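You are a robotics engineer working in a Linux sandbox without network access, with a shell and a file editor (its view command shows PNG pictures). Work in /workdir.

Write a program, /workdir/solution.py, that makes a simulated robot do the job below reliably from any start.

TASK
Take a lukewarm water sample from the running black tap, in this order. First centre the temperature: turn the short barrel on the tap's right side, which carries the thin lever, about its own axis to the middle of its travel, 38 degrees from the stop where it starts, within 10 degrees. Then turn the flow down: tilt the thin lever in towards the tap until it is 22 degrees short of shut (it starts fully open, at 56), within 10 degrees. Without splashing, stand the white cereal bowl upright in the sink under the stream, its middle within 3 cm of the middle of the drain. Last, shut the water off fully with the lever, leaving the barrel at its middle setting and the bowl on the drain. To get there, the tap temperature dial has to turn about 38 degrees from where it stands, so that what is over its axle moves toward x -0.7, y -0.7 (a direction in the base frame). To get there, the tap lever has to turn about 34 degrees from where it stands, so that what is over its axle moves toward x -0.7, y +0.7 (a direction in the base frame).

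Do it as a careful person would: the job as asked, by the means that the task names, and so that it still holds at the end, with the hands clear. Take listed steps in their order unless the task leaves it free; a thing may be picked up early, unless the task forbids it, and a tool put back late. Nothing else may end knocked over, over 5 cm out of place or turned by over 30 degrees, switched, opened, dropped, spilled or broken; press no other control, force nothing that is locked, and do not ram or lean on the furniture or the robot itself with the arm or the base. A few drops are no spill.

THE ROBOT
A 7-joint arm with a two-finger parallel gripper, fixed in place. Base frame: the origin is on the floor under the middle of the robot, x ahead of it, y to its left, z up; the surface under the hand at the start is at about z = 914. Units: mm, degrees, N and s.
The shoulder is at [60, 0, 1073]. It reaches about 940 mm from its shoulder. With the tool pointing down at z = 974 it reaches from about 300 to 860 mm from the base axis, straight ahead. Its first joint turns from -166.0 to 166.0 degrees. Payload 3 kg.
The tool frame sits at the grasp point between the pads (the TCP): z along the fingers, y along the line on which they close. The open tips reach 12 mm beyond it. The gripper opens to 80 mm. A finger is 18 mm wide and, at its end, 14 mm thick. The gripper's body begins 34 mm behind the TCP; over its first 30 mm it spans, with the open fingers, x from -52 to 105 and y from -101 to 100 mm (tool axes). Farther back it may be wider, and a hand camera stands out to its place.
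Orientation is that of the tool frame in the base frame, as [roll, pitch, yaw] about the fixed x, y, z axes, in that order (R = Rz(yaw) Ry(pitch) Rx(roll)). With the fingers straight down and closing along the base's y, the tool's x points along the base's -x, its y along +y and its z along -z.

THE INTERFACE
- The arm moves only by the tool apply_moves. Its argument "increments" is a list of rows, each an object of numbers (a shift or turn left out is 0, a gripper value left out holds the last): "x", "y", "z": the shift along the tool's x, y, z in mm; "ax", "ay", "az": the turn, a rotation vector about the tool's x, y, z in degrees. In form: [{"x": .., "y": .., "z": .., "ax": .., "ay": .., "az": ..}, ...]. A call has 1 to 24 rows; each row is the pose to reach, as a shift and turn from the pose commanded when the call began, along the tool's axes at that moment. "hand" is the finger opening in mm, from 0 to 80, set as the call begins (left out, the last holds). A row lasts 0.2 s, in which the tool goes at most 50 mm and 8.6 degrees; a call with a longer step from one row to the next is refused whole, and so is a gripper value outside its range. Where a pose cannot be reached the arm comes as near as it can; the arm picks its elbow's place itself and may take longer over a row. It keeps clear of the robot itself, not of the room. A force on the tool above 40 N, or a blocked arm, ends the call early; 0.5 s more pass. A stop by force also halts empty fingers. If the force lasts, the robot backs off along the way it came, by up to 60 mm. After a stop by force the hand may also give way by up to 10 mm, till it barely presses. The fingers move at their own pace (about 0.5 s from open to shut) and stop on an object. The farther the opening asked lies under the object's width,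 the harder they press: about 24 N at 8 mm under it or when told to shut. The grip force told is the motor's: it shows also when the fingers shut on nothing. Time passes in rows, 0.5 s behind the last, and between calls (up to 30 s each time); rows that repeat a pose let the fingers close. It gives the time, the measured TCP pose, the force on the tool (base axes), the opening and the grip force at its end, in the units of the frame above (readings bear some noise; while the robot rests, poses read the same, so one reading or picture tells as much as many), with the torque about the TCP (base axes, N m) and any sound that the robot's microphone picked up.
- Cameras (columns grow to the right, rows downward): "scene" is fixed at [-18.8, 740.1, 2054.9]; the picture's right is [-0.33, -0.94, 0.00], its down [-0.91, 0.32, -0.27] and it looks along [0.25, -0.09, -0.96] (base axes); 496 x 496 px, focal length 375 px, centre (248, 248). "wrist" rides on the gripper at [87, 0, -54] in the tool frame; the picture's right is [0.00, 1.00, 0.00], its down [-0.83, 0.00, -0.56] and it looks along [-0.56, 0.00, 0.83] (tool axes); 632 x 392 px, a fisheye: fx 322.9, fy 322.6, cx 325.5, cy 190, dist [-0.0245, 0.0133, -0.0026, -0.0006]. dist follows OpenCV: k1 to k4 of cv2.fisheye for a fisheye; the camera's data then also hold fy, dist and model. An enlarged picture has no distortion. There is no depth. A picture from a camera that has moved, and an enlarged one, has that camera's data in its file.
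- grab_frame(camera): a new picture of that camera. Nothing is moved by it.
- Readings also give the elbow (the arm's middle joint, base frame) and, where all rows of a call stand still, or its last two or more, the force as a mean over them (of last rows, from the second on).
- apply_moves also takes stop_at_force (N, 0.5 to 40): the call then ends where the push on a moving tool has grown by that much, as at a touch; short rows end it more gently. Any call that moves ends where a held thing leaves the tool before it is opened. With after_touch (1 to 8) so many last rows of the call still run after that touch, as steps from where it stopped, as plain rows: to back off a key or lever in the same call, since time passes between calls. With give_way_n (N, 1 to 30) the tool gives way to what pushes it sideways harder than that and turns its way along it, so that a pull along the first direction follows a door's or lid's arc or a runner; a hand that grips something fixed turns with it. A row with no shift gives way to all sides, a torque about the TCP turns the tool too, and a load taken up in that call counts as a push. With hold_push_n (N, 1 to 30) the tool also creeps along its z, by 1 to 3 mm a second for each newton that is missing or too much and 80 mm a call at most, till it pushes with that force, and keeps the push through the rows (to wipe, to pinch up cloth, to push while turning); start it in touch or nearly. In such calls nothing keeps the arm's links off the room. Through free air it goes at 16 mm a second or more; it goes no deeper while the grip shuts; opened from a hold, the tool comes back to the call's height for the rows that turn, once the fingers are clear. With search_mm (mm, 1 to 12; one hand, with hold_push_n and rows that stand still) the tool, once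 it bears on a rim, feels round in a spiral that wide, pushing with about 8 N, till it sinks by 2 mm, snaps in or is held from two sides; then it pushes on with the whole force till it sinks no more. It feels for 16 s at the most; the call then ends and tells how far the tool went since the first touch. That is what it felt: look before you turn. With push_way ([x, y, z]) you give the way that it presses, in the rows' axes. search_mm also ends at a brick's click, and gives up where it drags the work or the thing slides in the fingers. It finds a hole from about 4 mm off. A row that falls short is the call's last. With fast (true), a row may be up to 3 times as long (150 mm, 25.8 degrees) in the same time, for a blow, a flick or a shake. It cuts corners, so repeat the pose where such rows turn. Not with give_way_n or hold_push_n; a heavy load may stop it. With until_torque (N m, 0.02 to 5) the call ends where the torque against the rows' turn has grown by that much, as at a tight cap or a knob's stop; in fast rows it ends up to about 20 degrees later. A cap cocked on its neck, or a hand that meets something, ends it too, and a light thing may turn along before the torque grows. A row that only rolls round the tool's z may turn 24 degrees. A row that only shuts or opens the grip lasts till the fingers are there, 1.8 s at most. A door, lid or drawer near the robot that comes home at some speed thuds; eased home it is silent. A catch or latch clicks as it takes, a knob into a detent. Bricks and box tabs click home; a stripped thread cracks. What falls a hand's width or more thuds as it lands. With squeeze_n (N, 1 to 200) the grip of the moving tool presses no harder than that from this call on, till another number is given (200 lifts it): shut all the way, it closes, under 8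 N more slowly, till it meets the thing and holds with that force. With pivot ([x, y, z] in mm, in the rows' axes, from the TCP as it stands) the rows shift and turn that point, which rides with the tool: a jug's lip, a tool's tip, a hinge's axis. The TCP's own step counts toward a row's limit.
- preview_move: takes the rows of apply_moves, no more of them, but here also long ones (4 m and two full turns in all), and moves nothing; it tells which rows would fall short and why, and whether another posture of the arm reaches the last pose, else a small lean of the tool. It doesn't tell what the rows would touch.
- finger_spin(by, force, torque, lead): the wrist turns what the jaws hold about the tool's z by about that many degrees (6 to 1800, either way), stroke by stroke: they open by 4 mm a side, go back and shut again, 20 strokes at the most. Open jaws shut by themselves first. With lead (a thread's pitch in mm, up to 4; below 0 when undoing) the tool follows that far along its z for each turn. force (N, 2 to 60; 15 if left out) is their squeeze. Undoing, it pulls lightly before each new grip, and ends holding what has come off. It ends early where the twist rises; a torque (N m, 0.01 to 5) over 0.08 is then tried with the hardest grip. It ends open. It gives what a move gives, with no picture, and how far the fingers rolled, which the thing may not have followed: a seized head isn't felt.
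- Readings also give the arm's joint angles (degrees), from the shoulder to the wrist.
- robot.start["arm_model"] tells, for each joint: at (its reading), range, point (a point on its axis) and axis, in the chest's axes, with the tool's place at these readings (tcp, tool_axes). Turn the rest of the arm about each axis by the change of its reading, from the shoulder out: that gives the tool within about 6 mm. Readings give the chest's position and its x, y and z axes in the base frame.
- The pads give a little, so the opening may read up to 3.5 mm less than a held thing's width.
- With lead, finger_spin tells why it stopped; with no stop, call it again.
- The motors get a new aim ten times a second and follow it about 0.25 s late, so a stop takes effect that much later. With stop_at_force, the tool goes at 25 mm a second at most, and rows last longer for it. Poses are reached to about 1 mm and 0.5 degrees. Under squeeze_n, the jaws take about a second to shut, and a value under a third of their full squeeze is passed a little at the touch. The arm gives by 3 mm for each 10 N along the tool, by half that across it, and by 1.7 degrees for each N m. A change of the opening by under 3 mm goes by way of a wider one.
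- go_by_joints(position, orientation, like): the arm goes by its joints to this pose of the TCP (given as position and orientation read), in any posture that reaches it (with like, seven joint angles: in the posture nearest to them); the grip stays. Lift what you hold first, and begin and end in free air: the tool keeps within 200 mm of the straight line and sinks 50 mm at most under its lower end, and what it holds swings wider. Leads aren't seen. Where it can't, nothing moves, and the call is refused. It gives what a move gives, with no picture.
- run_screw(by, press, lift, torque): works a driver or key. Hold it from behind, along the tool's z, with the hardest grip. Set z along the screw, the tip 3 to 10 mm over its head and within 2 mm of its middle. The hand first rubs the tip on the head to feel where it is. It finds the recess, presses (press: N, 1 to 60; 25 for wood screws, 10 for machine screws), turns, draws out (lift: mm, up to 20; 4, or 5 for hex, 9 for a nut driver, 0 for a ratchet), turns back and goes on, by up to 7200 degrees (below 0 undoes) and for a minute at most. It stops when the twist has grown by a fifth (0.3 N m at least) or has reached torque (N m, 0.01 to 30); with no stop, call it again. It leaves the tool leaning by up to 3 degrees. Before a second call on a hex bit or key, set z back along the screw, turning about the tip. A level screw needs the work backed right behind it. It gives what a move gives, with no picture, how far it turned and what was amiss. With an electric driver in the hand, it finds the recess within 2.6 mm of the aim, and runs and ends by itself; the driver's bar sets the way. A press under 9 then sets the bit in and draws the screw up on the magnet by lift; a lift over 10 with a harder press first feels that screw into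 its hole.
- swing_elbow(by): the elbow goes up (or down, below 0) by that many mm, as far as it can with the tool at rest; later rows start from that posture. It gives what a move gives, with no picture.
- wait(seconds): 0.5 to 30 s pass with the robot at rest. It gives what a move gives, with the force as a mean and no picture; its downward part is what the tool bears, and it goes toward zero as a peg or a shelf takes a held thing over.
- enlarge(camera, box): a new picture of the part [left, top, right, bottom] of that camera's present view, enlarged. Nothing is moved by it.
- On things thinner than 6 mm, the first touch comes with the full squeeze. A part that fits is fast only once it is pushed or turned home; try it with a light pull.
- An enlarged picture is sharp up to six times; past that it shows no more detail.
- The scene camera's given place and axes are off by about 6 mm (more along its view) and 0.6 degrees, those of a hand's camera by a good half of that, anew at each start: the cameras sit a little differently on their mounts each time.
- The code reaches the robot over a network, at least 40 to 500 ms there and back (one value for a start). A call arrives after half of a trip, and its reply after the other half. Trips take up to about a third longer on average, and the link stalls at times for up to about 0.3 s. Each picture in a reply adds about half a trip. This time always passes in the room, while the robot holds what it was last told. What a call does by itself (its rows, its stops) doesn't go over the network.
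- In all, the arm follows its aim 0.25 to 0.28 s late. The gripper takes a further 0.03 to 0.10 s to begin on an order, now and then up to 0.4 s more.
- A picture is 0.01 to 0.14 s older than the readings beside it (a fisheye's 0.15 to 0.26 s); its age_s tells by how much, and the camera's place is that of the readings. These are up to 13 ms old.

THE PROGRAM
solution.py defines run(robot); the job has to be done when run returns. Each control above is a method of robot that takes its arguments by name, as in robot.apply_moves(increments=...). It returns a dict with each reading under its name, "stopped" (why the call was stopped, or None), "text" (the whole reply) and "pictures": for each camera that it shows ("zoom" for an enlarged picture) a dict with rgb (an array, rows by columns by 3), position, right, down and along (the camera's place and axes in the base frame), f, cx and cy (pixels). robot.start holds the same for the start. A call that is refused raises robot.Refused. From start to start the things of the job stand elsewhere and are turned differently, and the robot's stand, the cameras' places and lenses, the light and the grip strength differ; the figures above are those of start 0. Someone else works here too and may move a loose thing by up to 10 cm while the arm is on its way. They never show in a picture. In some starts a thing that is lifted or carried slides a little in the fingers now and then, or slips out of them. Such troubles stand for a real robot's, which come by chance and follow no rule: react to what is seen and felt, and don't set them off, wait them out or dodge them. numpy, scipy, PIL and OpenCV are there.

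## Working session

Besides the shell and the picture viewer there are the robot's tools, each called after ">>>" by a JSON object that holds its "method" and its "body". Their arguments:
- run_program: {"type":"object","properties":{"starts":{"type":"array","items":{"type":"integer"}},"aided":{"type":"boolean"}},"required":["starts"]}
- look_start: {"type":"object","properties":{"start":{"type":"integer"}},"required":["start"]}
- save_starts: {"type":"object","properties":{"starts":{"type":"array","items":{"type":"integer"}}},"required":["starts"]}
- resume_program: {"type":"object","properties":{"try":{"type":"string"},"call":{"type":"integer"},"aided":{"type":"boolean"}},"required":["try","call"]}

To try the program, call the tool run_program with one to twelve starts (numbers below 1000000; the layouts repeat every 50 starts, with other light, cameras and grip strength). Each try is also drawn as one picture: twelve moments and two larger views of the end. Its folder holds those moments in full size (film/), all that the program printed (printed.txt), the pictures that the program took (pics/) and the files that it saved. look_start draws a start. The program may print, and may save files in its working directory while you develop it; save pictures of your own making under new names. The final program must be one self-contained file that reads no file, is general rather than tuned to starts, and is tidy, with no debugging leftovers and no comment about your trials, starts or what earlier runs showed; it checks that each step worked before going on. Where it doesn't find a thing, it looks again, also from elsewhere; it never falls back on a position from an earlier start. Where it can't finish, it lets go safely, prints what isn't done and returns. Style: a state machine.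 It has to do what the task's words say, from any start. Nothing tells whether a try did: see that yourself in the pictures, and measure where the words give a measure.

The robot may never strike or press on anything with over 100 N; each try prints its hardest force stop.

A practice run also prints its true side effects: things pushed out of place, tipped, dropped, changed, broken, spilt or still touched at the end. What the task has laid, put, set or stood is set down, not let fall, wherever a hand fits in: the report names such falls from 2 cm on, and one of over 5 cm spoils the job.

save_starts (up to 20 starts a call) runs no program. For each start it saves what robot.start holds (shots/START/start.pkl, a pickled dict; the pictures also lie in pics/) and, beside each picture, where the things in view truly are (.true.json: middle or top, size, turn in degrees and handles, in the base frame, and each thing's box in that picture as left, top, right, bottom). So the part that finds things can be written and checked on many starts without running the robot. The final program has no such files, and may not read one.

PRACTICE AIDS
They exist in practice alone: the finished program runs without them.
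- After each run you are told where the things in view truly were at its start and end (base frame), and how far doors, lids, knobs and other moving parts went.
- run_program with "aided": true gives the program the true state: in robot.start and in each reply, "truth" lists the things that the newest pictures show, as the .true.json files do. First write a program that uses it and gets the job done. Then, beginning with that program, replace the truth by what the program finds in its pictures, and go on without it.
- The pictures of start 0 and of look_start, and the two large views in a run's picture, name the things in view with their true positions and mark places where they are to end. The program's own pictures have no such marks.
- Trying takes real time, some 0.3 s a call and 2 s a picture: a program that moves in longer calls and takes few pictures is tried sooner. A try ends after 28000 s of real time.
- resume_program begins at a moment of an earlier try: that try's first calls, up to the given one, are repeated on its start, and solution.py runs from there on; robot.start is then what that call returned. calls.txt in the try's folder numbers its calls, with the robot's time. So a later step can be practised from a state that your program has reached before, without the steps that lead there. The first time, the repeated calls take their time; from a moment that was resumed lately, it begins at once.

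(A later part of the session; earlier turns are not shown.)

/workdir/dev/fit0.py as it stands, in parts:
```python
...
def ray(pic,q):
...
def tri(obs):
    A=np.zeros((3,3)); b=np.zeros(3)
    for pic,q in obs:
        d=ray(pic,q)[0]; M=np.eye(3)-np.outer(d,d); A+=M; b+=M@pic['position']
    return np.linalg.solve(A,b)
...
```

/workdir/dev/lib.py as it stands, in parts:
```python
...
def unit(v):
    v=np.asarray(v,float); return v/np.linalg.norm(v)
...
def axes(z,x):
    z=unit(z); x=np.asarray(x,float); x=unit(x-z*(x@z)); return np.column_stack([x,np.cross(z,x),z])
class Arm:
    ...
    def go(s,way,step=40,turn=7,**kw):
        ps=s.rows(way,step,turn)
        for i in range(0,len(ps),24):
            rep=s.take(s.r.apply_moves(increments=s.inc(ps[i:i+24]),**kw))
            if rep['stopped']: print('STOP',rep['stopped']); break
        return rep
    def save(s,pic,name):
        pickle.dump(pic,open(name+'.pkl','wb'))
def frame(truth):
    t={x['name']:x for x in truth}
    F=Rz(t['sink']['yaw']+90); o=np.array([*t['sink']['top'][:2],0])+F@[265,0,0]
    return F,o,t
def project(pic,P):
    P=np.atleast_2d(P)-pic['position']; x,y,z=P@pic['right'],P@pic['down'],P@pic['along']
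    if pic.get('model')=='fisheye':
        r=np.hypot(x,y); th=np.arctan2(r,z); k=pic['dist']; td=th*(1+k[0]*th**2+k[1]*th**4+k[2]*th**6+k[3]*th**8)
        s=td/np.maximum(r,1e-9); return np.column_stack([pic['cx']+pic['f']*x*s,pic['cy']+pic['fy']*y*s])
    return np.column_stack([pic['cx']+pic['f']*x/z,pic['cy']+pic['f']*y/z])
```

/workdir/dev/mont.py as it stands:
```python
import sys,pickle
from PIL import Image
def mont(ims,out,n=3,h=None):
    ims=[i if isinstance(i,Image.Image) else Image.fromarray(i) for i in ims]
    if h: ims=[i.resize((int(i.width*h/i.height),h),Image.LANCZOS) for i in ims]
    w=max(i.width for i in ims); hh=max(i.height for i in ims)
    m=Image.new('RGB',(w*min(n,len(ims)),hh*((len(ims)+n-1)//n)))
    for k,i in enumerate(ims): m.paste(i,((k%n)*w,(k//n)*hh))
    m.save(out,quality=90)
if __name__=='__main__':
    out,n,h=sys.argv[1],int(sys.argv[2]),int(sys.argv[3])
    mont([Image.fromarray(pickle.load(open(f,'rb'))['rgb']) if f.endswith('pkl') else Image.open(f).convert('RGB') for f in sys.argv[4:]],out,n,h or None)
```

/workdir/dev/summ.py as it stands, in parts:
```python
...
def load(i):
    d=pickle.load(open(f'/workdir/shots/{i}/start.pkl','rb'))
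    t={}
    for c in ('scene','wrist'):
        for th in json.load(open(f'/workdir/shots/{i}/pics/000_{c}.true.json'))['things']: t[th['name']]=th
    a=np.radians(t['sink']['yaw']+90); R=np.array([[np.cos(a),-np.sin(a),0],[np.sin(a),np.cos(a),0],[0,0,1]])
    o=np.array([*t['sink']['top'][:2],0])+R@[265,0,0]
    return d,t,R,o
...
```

>>> {"method": "run_program", "body": {"starts": [3], "aided": true}}

```text
start 3: the program ran to its end; ended at 21 s after 24 calls; force stops 0; side effects: none; picture: runs/004_start3/film.png
truly, at the start (base frame, mm): tap temperature dial middle [805.0, 435.0, 975.0], turned to 0.0 degrees (shut 0.0, open 75.0); tap lever middle [805.0, 405.0, 1003.0], turned to 56.0 degrees (shut 0.0, open 56.0); cereal bowl middle [538.0, -136.0, 948.0], turned -7.0 degrees; sink top [540.0, 500.0, 695.0], turned -90.0 degrees; sprayer trigger middle [781.0, 181.0, 1032.0], slid to -0.0 (shut 0.0, open 5.0); flip lid middle [686.0, -32.0, 1085.0], turned to 112.0 degrees (shut 0.0, open 125.0); side sprayer middle [817.0, 189.0, 999.0], turned -90.0 degrees; dish soap bottle middle [670.0, -32.0, 992.0], turned -90.0 degrees
truly, at the end (base frame, mm): tap temperature dial middle [805.0, 435.0, 975.0], turned to 0.0 degrees (shut 0.0, open 75.0); tap lever middle [805.0, 405.0, 1003.0], turned to 56.0 degrees (shut 0.0, open 56.0); cereal bowl middle [538.0, -136.0, 948.0], turned -7.0 degrees; sink top [540.0, 500.0, 695.0], turned -90.0 degrees; flip lid middle [686.0, -32.0, 1085.0], turned to 112.0 degrees (shut 0.0, open 125.0); dish soap bottle middle [670.0, -32.0, 992.0], turned -90.0 degrees; arrow card middle [785.0, -88.0, 1402.0], turned 180.0 degrees; vase middle [829.0, -13.0, 1442.0], turned -94.0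 degrees; sprayer trigger middle [781.0, 181.0, 1032.0], slid to -0.0 (shut 0.0, open 5.0)
truly, parts that move: tap temperature dial turns from 0 (shut) to 75 (open) degrees: 0 at the start, 0 to 0 on the way, 0 at the end; tap lever turns from 0 (shut) to 56 (open) degrees: 56 at the start, 56 to 56 on the way, 56 at the end; sprayer trigger slides from 0 (shut) to 5 (open) mm: -0 at the start, -0 to -0 on the way, -0 at the end; flip lid turns from 0 (shut) to 125 (open) degrees: 112 at the start, 112 to 112 on the way, 112 at the end; soap pump slides from 0 (shut) to 14 (open) mm: -0 at the start, -0 to -0 on the way, -0 at the end
0 [36.8, -47.6, -5.0, 148.5, 0.8, 44.4, -8.0] [ 0.  0. -1.]
1 [22.3, -23.6, 25.0, 132.0, -8.8, 39.9, 33.9] [0. 1. 2.]
2 [40.8, -19.3, -20.9, 128.3, 20.0, 44.1, -49.9] [-0. -2. -1.]
3 [38.9, -10.1, -9.2, 111.8, 3.3, 66.0, -23.5] [-0.  0.  0.]
4 [37.3, 0.0, -4.4, 121.3, -8.9, 26.6, 14.7] [-1.  1. -1.]
5 [17.2, -42.4, -5.3, 144.1, -18.6, 72.3, 70.1] [ 1. -1.  1.]
6 [16.7, -46.0, -25.7, 156.9, -31.6, 52.4, 38.2] [ 1.  0. -1.]
7 [32.6, -10.9, -44.4, 109.4, -7.3, 93.6, 1.5] [-1. -1.  1.]
```

```bash
cd /workdir; R=runs/004_start3; python3 dev/mont.py dev/a.jpg 4 470 $(find $R -name 'z?.pkl'|sort)
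```

```text
(no output)
```

View /workdir/dev/a.jpg

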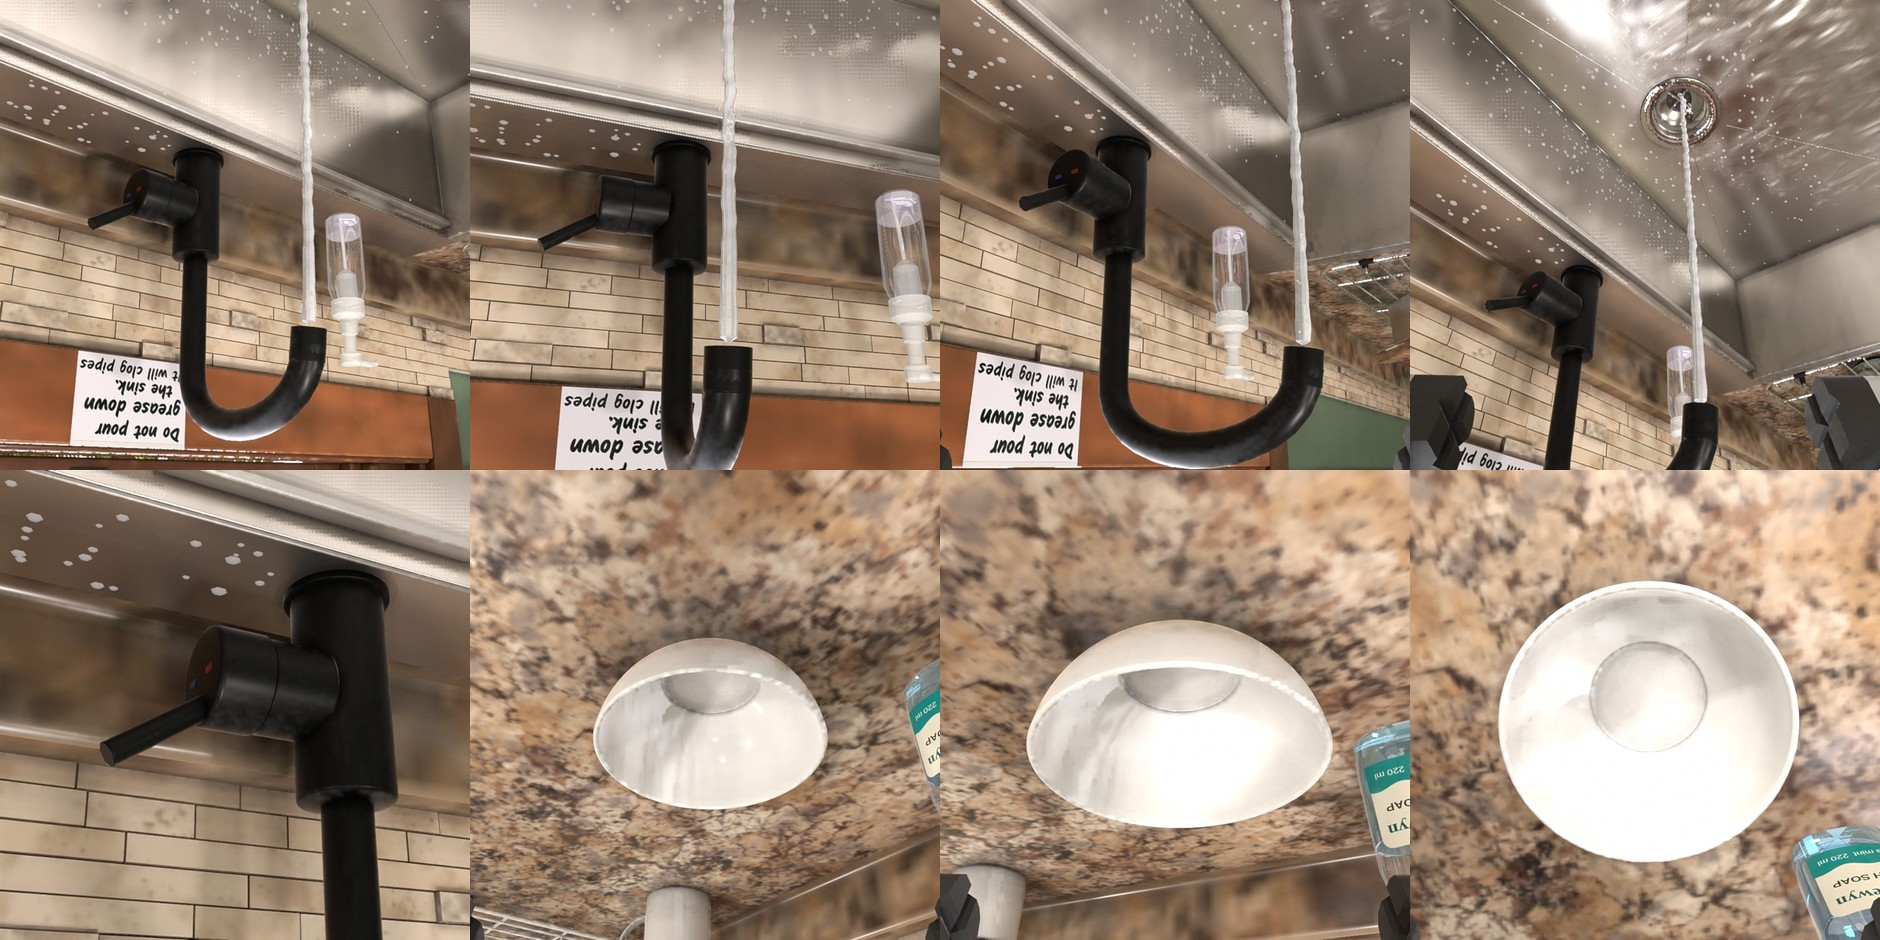

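```bash
cd /workdir; cat > dev/fit1.py <<'E'
import sys; sys.path.insert(0,'/workdir/dev')
from fit0 import *
d,t,F,o=load(3)
pics=[pickle.load(open(f'runs/003_start3/z{k}.pkl','rb')) for k in range(4)]+[pickle.load(open(f'runs/004_start3/z{k}.pkl','rb')) for k in range(5)]
P0=dict(bv=-5,br=23,btop=1027,fr=26,ftop=920,rr=12.5,az=1140,ar=80,sw=0,sz=1120,sr=13.5,dr=22,str=21,dend=-77,dseam=-50,ll=60,lr=5,cx=0,cy=0,cz=0,rx=0,ry=0,rz=0)
def cyl(P,a,b,r):
    a=np.array(a,float);b=np.array(b,float); L=np.linalg.norm(b-a); e=(b-a)/L; q=P-(a+b)/2; h=q@e
    x=np.linalg.norm(q-h[...,None]*e,axis=-1)-r; y=np.abs(h)-L/2
    return np.minimum(np.maximum(x,y),0)+np.hypot(np.maximum(x,0),np.maximum(y,0))
def sdf(P,p):
    bv=p['bv']; s=np.radians(p['sw']); e=np.array([-np.cos(s),-np.sin(s),0]); n=np.array([-e[1],e[0],0])
    c=np.array([0,bv,p['az']])+e*p['ar']; q=P-c; x=q@e; z=q[...,2]; y=q@n
    arc=np.where(z>=0,np.hypot(np.hypot(x,z)-p['ar'],y)-p['rr'],1e3)
    sp=c+e*p['ar']; l=np.array([0,-np.sin(np.radians(56)),np.cos(np.radians(56))]); pv=np.array([0,-67,984.])
    return np.min([cyl(P,(0,bv,914),(0,bv,p['btop']),p['br']),cyl(P,(0,bv,914),(0,bv,p['ftop']),p['fr']),cyl(P,(0,bv,1000),(0,bv,p['az']),p['rr']),arc,
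      cyl(P,sp,(*sp[:2],p['sz']),p['sr']),cyl(P,(0,bv,975),(0,p['dseam'],975),p['str']),cyl(P,(0,p['dseam'],975),(0,p['dend'],975),p['dr']),cyl(P,pv,pv+l*p['ll'],p['lr'])],axis=0)
def cam(pic,p):
    C=np.column_stack([pic['right'],pic['down'],pic['along']]); return C,pic['position']+C@[p['cx'],p['cy'],p['cz']],C@Rot.from_rotvec([p['rx'],p['ry'],p['rz']],degrees=True).as_matrix()@C.T
def res(pic,D,p,T):
    C,c,M=cam(pic,p); Dl=D@M.T@F; cl=F.T@(c-o)
    P=cl+Dl[:,None,:]*T[...,None]; s=sdf(P,p); k=s.argmin(1); return s.min(1),T[np.arange(len(k)),k]
E=[]
for pic in pics:
    g=cv2.GaussianBlur(pic['rgb'].max(2),(0,0),0.8); m=(g<52).astype(np.uint8); m=cv2.morphologyEx(m,cv2.MORPH_CLOSE,np.ones((5,5)))
    c=max(cv2.findContours(m,cv2.RETR_EXTERNAL,cv2.CHAIN_APPROX_NONE)[0],key=len)[:,0][::4]
    c=c[(c.min(1)>2)&(c.max(1)<629)]
    # move to the steepest edge
    gf=g.astype(np.float32); gx=cv2.Sobel(gf,-1,1,0); gy=cv2.Sobel(gf,-1,0,1); n=np.column_stack([gx[c[:,1],c[:,0]],gy[c[:,1],c[:,0]]]); mg=np.linalg.norm(n,axis=1); c=c[mg>60]; n=n[mg>60]/mg[mg>60,None]
    s=np.arange(-2,2.1,.25); q=(c[:,None]+n[:,None]*s[:,None]).astype(np.float32); v=cv2.remap(np.hypot(gx,gy),q[...,0],q[...,1],cv2.INTER_CUBIC); c=q[np.arange(len(c)),v.argmax(1)]
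    E.append((pic,ray(pic,c+0.5),c))
keys=list(P0); p=dict(P0)
for it in range(3):
    Ts=[res(pic,D,p,np.tile(np.arange(100,700,2.),(len(D),1)))[1][:,None]+np.arange(-8,8.1,1) for pic,D,c in E]
    f=lambda x:np.concatenate([res(pic,D,dict(zip(keys,x)),T)[0] for (pic,D,c),T in zip(E,Ts)])
    r=least_squares(f,[p[k] for k in keys],loss='cauchy',f_scale=[3,1,.5][it],diff_step=None); p=dict(zip(keys,r.x)); print({k:round(float(v),2) for k,v in p.items()},np.median(abs(r.fun)))
E
python3 dev/fit1.py
```

```text
{'bv': -5.19, 'br': 22.98, 'btop': 1022.7, 'fr': 26.36, 'ftop': 921.19, 'rr': 11.75, 'az': 1124.18, 'ar': 81.63, 'sw': 5.28, 'sz': 1123.96, 'sr': 17.95, 'dr': 23.61, 'str': 22.54, 'dend': -75.82, 'dseam': -46.86, 'll': 61.74, 'lr': 5.17, 'cx': 1.1, 'cy': -2.69, 'cz': 2.39, 'rx': -0.12, 'ry': -0.36, 'rz': -0.11} 0.43534927617401653
{'bv': -4.77, 'br': 22.92, 'btop': 1020.57, 'fr': 26.26, 'ftop': 920.68, 'rr': 11.7, 'az': 1124.28, 'ar': 78.63, 'sw': 3.01, 'sz': 1124.12, 'sr': 2116.89, 'dr': 22.76, 'str': 21.52, 'dend': -76.71, 'dseam': -35.36, 'll': 61.81, 'lr': 5.15, 'cx': 1.29, 'cy': -2.38, 'cz': 2.96, 'rx': -0.04, 'ry': -0.35, 'rz': -0.14} 0.321976696258258
{'bv': -4.83, 'br': 22.76, 'btop': 1019.22, 'fr': 25.86, 'ftop': 920.74, 'rr': 11.57, 'az': 1124.21, 'ar': 78.23, 'sw': 2.89, 'sz': 1124.05, 'sr': 1359.41, 'dr': 22.61, 'str': 21.18, 'dend': -76.93, 'dseam': -35.8, 'll': 62.23, 'lr': 5.07, 'cx': 1.25, 'cy': -2.11, 'cz': 3.13, 'rx': 0.02, 'ry': -0.35, 'rz': -0.15} 0.15197912697561922
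```

```bash
cd /workdir; sed -i 's/az=1140,ar=80,sw=0,sz=1120,sr=13.5/az=1130,ar=78,sw=2,sz=1112,sr=12.5/; s/bv=-5,br=23,btop=1027/bv=-5,br=23,btop=1020/' dev/fit1.py; sed -i "s/loss='cauchy',f_scale=\[3,1,.5\]\[it\],diff_step=None/loss='cauchy',f_scale=[1.5,.7,.3][it],bounds=([P0[k]-(3 if k=='sr' else 15) for k in keys],[P0[k]+(3 if k=='sr' else 15) for k in keys])/" dev/fit1.py; cat >> dev/fit1.py <<'E'
out=[]
for (pic,D,c),T in zip(E,Ts):
    im=np.clip(pic['rgb']*1.5,0,255).astype(np.uint8); e=res(pic,D,p,T)[0]
    for q,x in zip(c,e): cv2.circle(im,tuple(np.round(q).astype(int)),1,(0,255,0) if abs(x)<.6 else (255,0,0) if x>0 else (0,100,255),-1)
    out.append(im)
mont(out[3:],'dev/a.jpg',3,500)
E
python3 dev/fit1.py
```

```text
{'bv': -4.91, 'br': 22.96, 'btop': 1019.37, 'fr': 26.28, 'ftop': 920.92, 'rr': 11.71, 'az': 1121.47, 'ar': 82.93, 'sw': 5.57, 'sz': 1127.0, 'sr': 15.5, 'dr': 23.23, 'str': 22.28, 'dend': -76.29, 'dseam': -48.49, 'll': 61.48, 'lr': 5.18, 'cx': 1.27, 'cy': -2.27, 'cz': 3.01, 'rx': -0.03, 'ry': -0.36, 'rz': -0.15} 0.36744779203098954
{'bv': -4.58, 'br': 22.92, 'btop': 1018.96, 'fr': 26.34, 'ftop': 920.53, 'rr': 11.71, 'az': 1121.93, 'ar': 86.96, 'sw': 8.04, 'sz': 1126.16, 'sr': 14.05, 'dr': 22.81, 'str': 22.41, 'dend': -76.63, 'dseam': -48.19, 'll': 61.79, 'lr': 5.15, 'cx': 1.33, 'cy': -2.23, 'cz': 2.89, 'rx': 0.0, 'ry': -0.34, 'rz': -0.15} 0.309073508269478
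{'bv': -4.44, 'br': 22.93, 'btop': 1018.92, 'fr': 26.44, 'ftop': 920.65, 'rr': 11.71, 'az': 1124.12, 'ar': 87.07, 'sw': 8.28, 'sz': 1097.0, 'sr': 9.5, 'dr': 22.77, 'str': 22.56, 'dend': -76.66, 'dseam': -47.3, 'll': 62.03, 'lr': 5.05, 'cx': 1.3, 'cy': -2.36, 'cz': 2.81, 'rx': -0.01, 'ry': -0.32, 'rz': -0.14} 0.2616398424819968
```

View /workdir/dev/a.jpg

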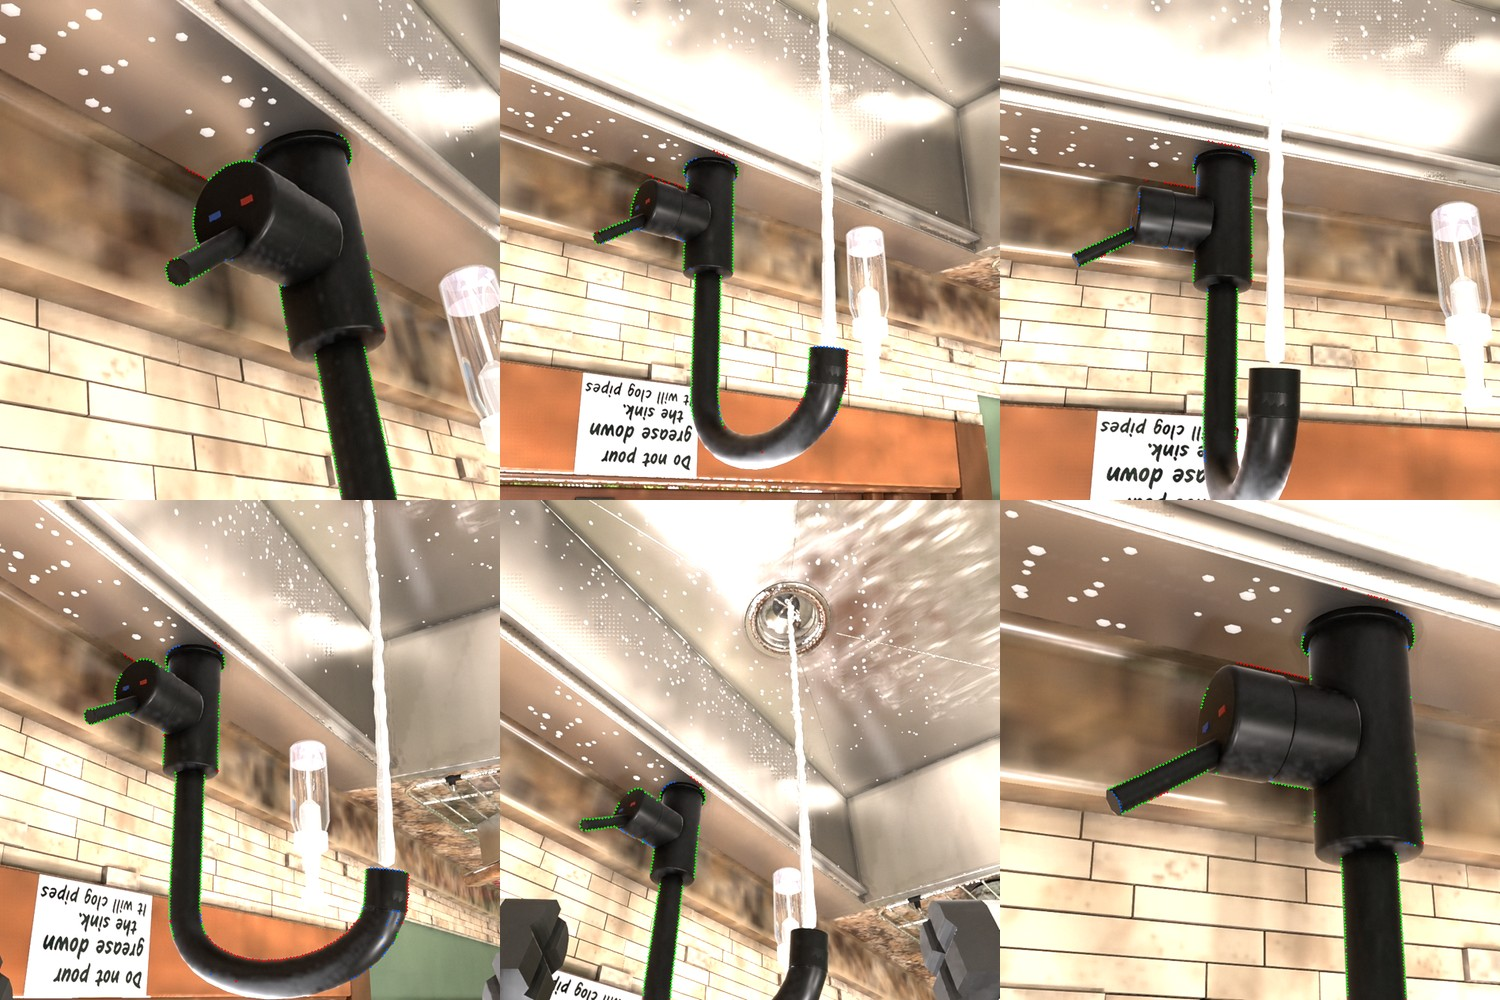

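```bash
cd /workdir; cat > dev/fit2.py <<'E'
import sys; sys.path.insert(0,'/workdir/dev')
from fit0 import *
d,t,F,o=load(3)
def fix(pic):
    C=np.column_stack([pic['right'],pic['down'],pic['along']]); C2=C@Rot.from_rotvec([0,-.33,-.14],degrees=True).as_matrix()
    return dict(pic,position=F.T@(pic['position']+C@[1.3,-2.3,2.9]-o),right=F.T@C2[:,0],down=F.T@C2[:,1],along=F.T@C2[:,2])
Z=[fix(pickle.load(open(f'runs/004_start3/z{k}.pkl','rb'))) for k in range(8)]
W3=[fix(pickle.load(open(f'runs/003_start3/w{k}.pkl','rb'))) for k in range(4)]
s=632/470
q=lambda *a:np.array(a)*s
print('spout',tri([(Z[0],q(309,329)),(Z[1],q(258,348)),(Z[2],q(363,349)),(Z[3],q(291,406))]))
print('seam',tri([(Z[0],q(307,357)),(Z[1],q(258,390)),(Z[2],q(362,385))]))
# stream: intersect planes
def onz(pic,px,z): dd=ray(pic,px)[0]; return pic['position']+dd*(z-pic['position'][2])/dd[2]
def line(obs):
    def f(x):
        r=[]
        for pic,px in obs:
            dd=ray(pic,px)[0]; a=np.array([x[0],x[1],1100]); e=np.array([x[2],x[3],700])-a; n=unit(np.cross(dd,e)); r.append(n@(a-pic['position']))
        return r
    r=least_squares(f,[-170,-20,-170,-10]); return r.x,r.fun
print('stream',line([(Z[0],q(309,310)),(Z[0],q(303,5)),(Z[1],q(258,330)),(Z[1],q(257,5)),(Z[2],q(363,330)),(Z[2],q(347,5)),(Z[3],q(290,390)),(Z[3],q(275,115)),(W3[3],(1007-632,425-392)),(W3[0],(390,90))]))
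for z in (690,695,700): print('drain',z,onz(Z[3],q(270,111),z),onz(Z[3],q(231,111),z),onz(W3[0],(388,79),z),onz(W3[3],(1003-632,420-392),z))
# neck centre line on the vertical plane through body and spout
sp=tri([(Z[0],q(309,329)),(Z[1],q(258,348)),(Z[2],q(363,349)),(Z[3],q(291,406))]); e=unit([sp[0],sp[1]+4.5,0]); n=np.array([-e[1],e[0],0])
for px in [(1116,300),(1114,380),(1120,415),(1145,440),(1185,451),(1230,445),(1270,425),(1295,398),(1302,375),(1303,350)]:
    pic=Z[2]; dd=ray(pic,q(px[0]-940,px[1]))[0]; P=pic['position']+dd*((np.array([0,-4.5,0])-pic['position'])@n)/(dd@n); print(P.round(1))
# bowl
b=F.T@(np.array(t['cereal bowl']['centre'])-o)
for k in (5,6):
    pic=Z[k]; g=pic['rgb'].astype(float); sat=(g.max(2)-g.min(2))/g.max(2).clip(1); m=(cv2.GaussianBlur(sat,(0,0),1)<.27).astype(np.uint8); m=cv2.morphologyEx(m,cv2.MORPH_OPEN,np.ones((15,15)))
    n_,lab=cv2.connectedComponents(m); m=(lab==lab[350,320]).astype(np.uint8); c=max(cv2.findContours(m,cv2.RETR_EXTERNAL,cv2.CHAIN_APPROX_NONE)[0],key=len)[:,0]
    D=ray(pic,c)
    for z in (982,980,975,970,965,960,955,950,940,930,920):
        P=pic['position']+D*((z-pic['position'][2])/D[:,2:]); r=np.hypot(*(P-b)[:,:2].T); print(z,np.percentile(r,[2,10]).round(1),end='; ')
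    print()
pic=Z[7]; print([np.round(onz(pic,q(x-1410,y-470),z)-b,1) for x,y,z in [(1590,697,920),(1707,697,920),(1499,720,982),(1799,720,982)]])
E
python3 dev/fit2.py
```

```text
spout [-172.82351099  -29.16517937 1127.9739535 ]
seam [-169.47304189  -28.25348568 1149.0476007 ]
stream (array([-175.97390678,  -32.04366355, -171.62672141,  -10.70326652]), array([-0.81003678,  1.97059304, -2.64118347,  5.563584  ,  1.46289013,
       -4.35816646,  0.32795899, -4.44905993,  5.57273783, -1.30126915]))
drain 690 [-167.38838391   -7.58836273  690.        ] [-122.35079007  -42.2787795   690.        ] [-171.16143875   -5.95237701  690.        ] [-164.58935953  -14.37217645  690.        ]
drain 695 [-168.84732355  -10.19567972  695.        ] [-124.21413399  -44.57460222  695.        ] [-173.46516691   -8.72575205  695.        ] [-164.79371391  -17.89476271  695.        ]
drain 700 [-170.3062632   -12.80299672  700.        ] [-126.07747791  -46.87042494  700.        ] [-175.76889507  -11.49912708  700.        ] [-164.99806829  -21.41734898  700.        ]
[   1.7   -4.3 1064.6]
[-2.0000e-01 -4.5000e+00  1.1328e+03]
[  -8.7   -5.7 1160.8]
[ -36.4   -9.7 1180.1]
[ -75.1  -15.2 1188.2]
[-113.6  -20.7 1184.8]
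[-145.   -25.2 1173.3]
[-164.1  -27.9 1157.9]
[-170.1  -28.8 1144.2]
[-172.2  -29.1 1128.7]
982 [73.2 73.9]; 980 [73.7 75.5]; 975 [73.2 76. ]; 970 [72.1 75.1]; 965 [70.9 73.5]; 960 [69.2 71.6]; 955 [67.1 69.3]; 950 [64.5 66.5]; 940 [58.  58.9]; 930 [49.4 52.7]; 920 [40.4 45.9]; 
982 [74.3 74.9]; 980 [74.3 75.8]; 975 [73.7 75.8]; 970 [72.7 74.8]; 965 [71.6 73.1]; 960 [70.  71.3]; 955 [67.4 69.2]; 950 [65.  65.9]; 940 [57.6 58.1]; 930 [48.9 50.5]; 920 [39.9 43.8]; 
[array([ -6.7, -34. , -28. ]), array([  7. ,  35.3, -28. ]), array([-21.7, -70.9,  34. ]), array([ 7.3, 75.3, 34. ])]
```

```bash
cd /workdir; python3 -c "
from PIL import Image
import glob
for f in sorted(glob.glob('runs/003_start3/film/*'))+['runs/003_start3/film.png']: print(f,Image.open(f).size)
"
```

```text
runs/003_start3/film/00_0s.png (640, 400)
runs/003_start3/film/01_0s.png (640, 400)
runs/003_start3/film/02_5s.png (640, 400)
runs/003_start3/film/03_5s.png (640, 400)
runs/003_start3/film/04_5s.png (640, 400)
runs/003_start3/film/05_5s.png (640, 400)
runs/003_start3/film/06_10s.png (640, 400)
runs/003_start3/film/07_10s.png (640, 400)
runs/003_start3/film/08_10s.png (640, 400)
runs/003_start3/film/09_10s.png (640, 400)
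runs/003_start3/film/10_11s.png (640, 400)
runs/003_start3/film/11_11s.png (640, 400)
runs/003_start3/film.png (1280, 1000)
```

View /workdir/runs/003_start3/film.png

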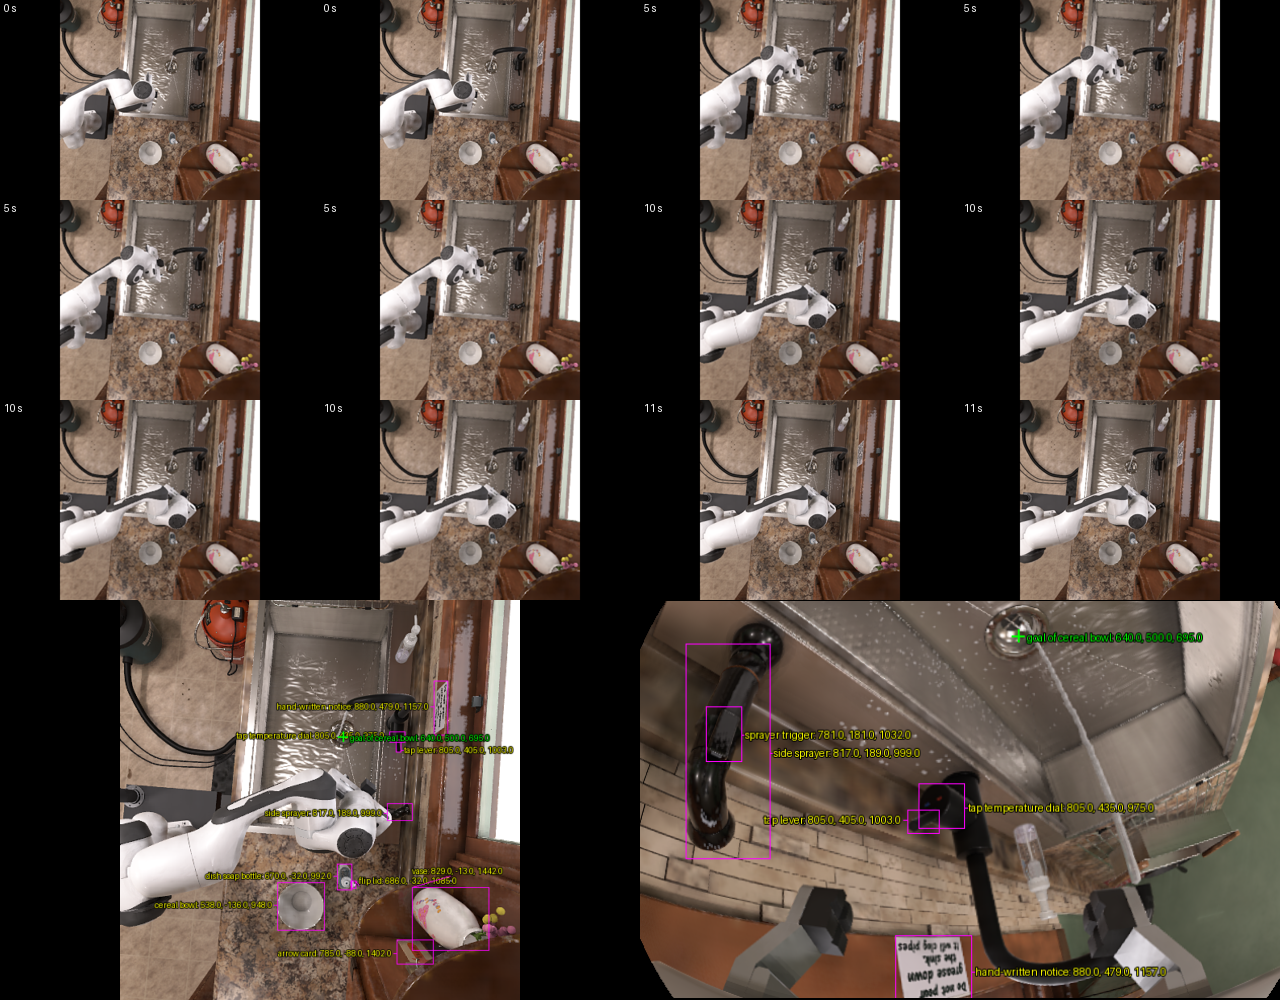

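```bash
cd /workdir; cat > dev/e3.py <<'E'
def run(robot):
    a=Arm(robot); F,o,t=frame(robot.start['truth'])
    W=lambda *p:o+F@np.array(p,float)
    sc=robot.start['pictures']['scene']
    for k,(p,z,x,h) in enumerate([((-230,-300,1250),(1,0.3,0),(0,0,-1),30),((-230,-300,1250),(1,0.3,0),(0,-1,0),30),((-230,-300,1250),(1,0.3,0),(0,-1,1),10)]):
        R=F@axes(z,x); r=a.go([(W(*p),R)],hand=h); print(r['joint angles'],r['position'],r['orientation'])
        c=project(sc,a.p-a.R[:,2]*90)[0]
        r=robot.enlarge(camera='scene',box=[int(c[0]-75),int(c[1]-75),int(c[0]+75),int(c[1]+75)]); pic=r['pictures']['zoom']; pic['p']=a.p; pic['R']=a.R; a.save(pic,f'z{k}')
        r=robot.grab_frame(camera='wrist'); a.save(r['pictures']['wrist'],f'w{k}')
E
cat dev/lib.py dev/e3.py > solution.py
```

```text
(no output)
```

>>> {"method": "run_program", "body": {"starts": [3], "aided": true}}

```text
start 3: the program ran to its end; ended at 13 s after 9 calls; force stops 0; side effects: none; picture: runs/005_start3/film.png
truly, at the start (base frame, mm): tap temperature dial middle [805.0, 435.0, 975.0], turned to 0.0 degrees (shut 0.0, open 75.0); tap lever middle [805.0, 405.0, 1003.0], turned to 56.0 degrees (shut 0.0, open 56.0); cereal bowl middle [538.0, -136.0, 948.0], turned -7.0 degrees; sink top [540.0, 500.0, 695.0], turned -90.0 degrees; sprayer trigger middle [781.0, 181.0, 1032.0], slid to -0.0 (shut 0.0, open 5.0); flip lid middle [686.0, -32.0, 1085.0], turned to 112.0 degrees (shut 0.0, open 125.0); side sprayer middle [817.0, 189.0, 999.0], turned -90.0 degrees; dish soap bottle middle [670.0, -32.0, 992.0], turned -90.0 degrees
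truly, at the end (base frame, mm): tap temperature dial middle [805.0, 435.0, 975.0], turned to 0.0 degrees (shut 0.0, open 75.0); tap lever middle [805.0, 405.0, 1003.0], turned to 56.0 degrees (shut 0.0, open 56.0); cereal bowl middle [538.0, -136.0, 948.0], turned -7.0 degrees; sink top [540.0, 500.0, 695.0], turned -90.0 degrees; sprayer trigger middle [781.0, 181.0, 1032.0], slid to -0.0 (shut 0.0, open 5.0); flip lid middle [686.0, -32.0, 1085.0], turned to 112.0 degrees (shut 0.0, open 125.0); side sprayer middle [817.0, 189.0, 999.0], turned -90.0 degrees; dish soap bottle middle [670.0, -32.0, 992.0], turned -90.0 degrees; vase middle [829.0, -13.0, 1442.0], turned -94.0 degrees; arrow card middle [785.0, -88.0, 1402.0], turned 180.0 degrees; hand-written notice middle [880.0, 479.0, 1157.0], turned -90.0 degrees
truly, parts that move: tap temperature dial turns from 0 (shut) to 75 (open) degrees: 0 at the start, 0 to 0 on the way, 0 at the end; tap lever turns from 0 (shut) to 56 (open) degrees: 56 at the start, 56 to 56 on the way, 56 at the end; sprayer trigger slides from 0 (shut) to 5 (open) mm: -0 at the start, -0 to -0 on the way, -0 at the end; flip lid turns from 0 (shut) to 125 (open) degrees: 112 at the start, 112 to 112 on the way, 112 at the end
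[-57.5, -73.0, 66.9, 138.7, 149.4, 37.0, -87.4] [574.6, 199.9, 1250.3] [-139.5, 89.9, -122.6]
[-61.3, -82.8, 67.7, 139.9, 148.5, 41.6, -167.5] [574.8, 200.4, 1249.8] [-90.0, -0.2, -73.4]
[-65.1, -92.6, 67.8, 141.2, 148.7, 46.6, -204.2] [575.2, 199.3, 1249.8] [-89.7, -46.0, -73.7]
```

```bash
cd /workdir; R=$(ls -d runs/* | tail -1); cat $R/printed.txt; python3 - <<E
import sys; sys.path.insert(0,'dev')
from lib import *; from mont import mont
out=[]
for k in range(3):
    pic=pickle.load(open(f'$R/z{k}.pkl','rb')); im=pic['rgb'].copy(); p,R=pic['p'],pic['R']
    for z in range(0,-260,-50):
        for w in range(-100,101,50):
            q=project(pic,p+R@([0,w,z] if k!=1 else [w,0,z]))[0]; cv2.circle(im,tuple(q.round().astype(int)),2,(255,0,0) if w else (0,255,0),-1)
    out.append(im)
mont(out,'dev/a.jpg',3)
from fit0 import *
d,t,F,o=load(3); pic=pickle.load(open('runs/003_start3/w3.pkl','rb')); dd=ray(pic,(393,44))[0]
for z in (695,710): print(F.T@(pic['position']+dd*(z-pic['position'][2])/dd[2]-o))
dd=ray(pic,((1018-640)*632/640,36*392/400))[0]; print(F.T@(pic['position']+dd*(695-pic['position'][2])/dd[2]-o))
E
```

```text
[-57.5, -73.0, 66.9, 138.7, 149.4, 37.0, -87.4] [574.6, 199.9, 1250.3] [-139.5, 89.9, -122.6]
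[-61.3, -82.8, 67.7, 139.9, 148.5, 41.6, -167.5] [574.8, 200.4, 1249.8] [-90.0, -0.2, -73.4]
[-65.1, -92.6, 67.8, 141.2, 148.7, 46.6, -204.2] [575.2, 199.3, 1249.8] [-89.7, -46.0, -73.7]
[-184.91661391   40.42203539  695.        ]
[-184.85195121   27.98652763  710.        ]
[-162.92133304    0.82389238  695.        ]
```

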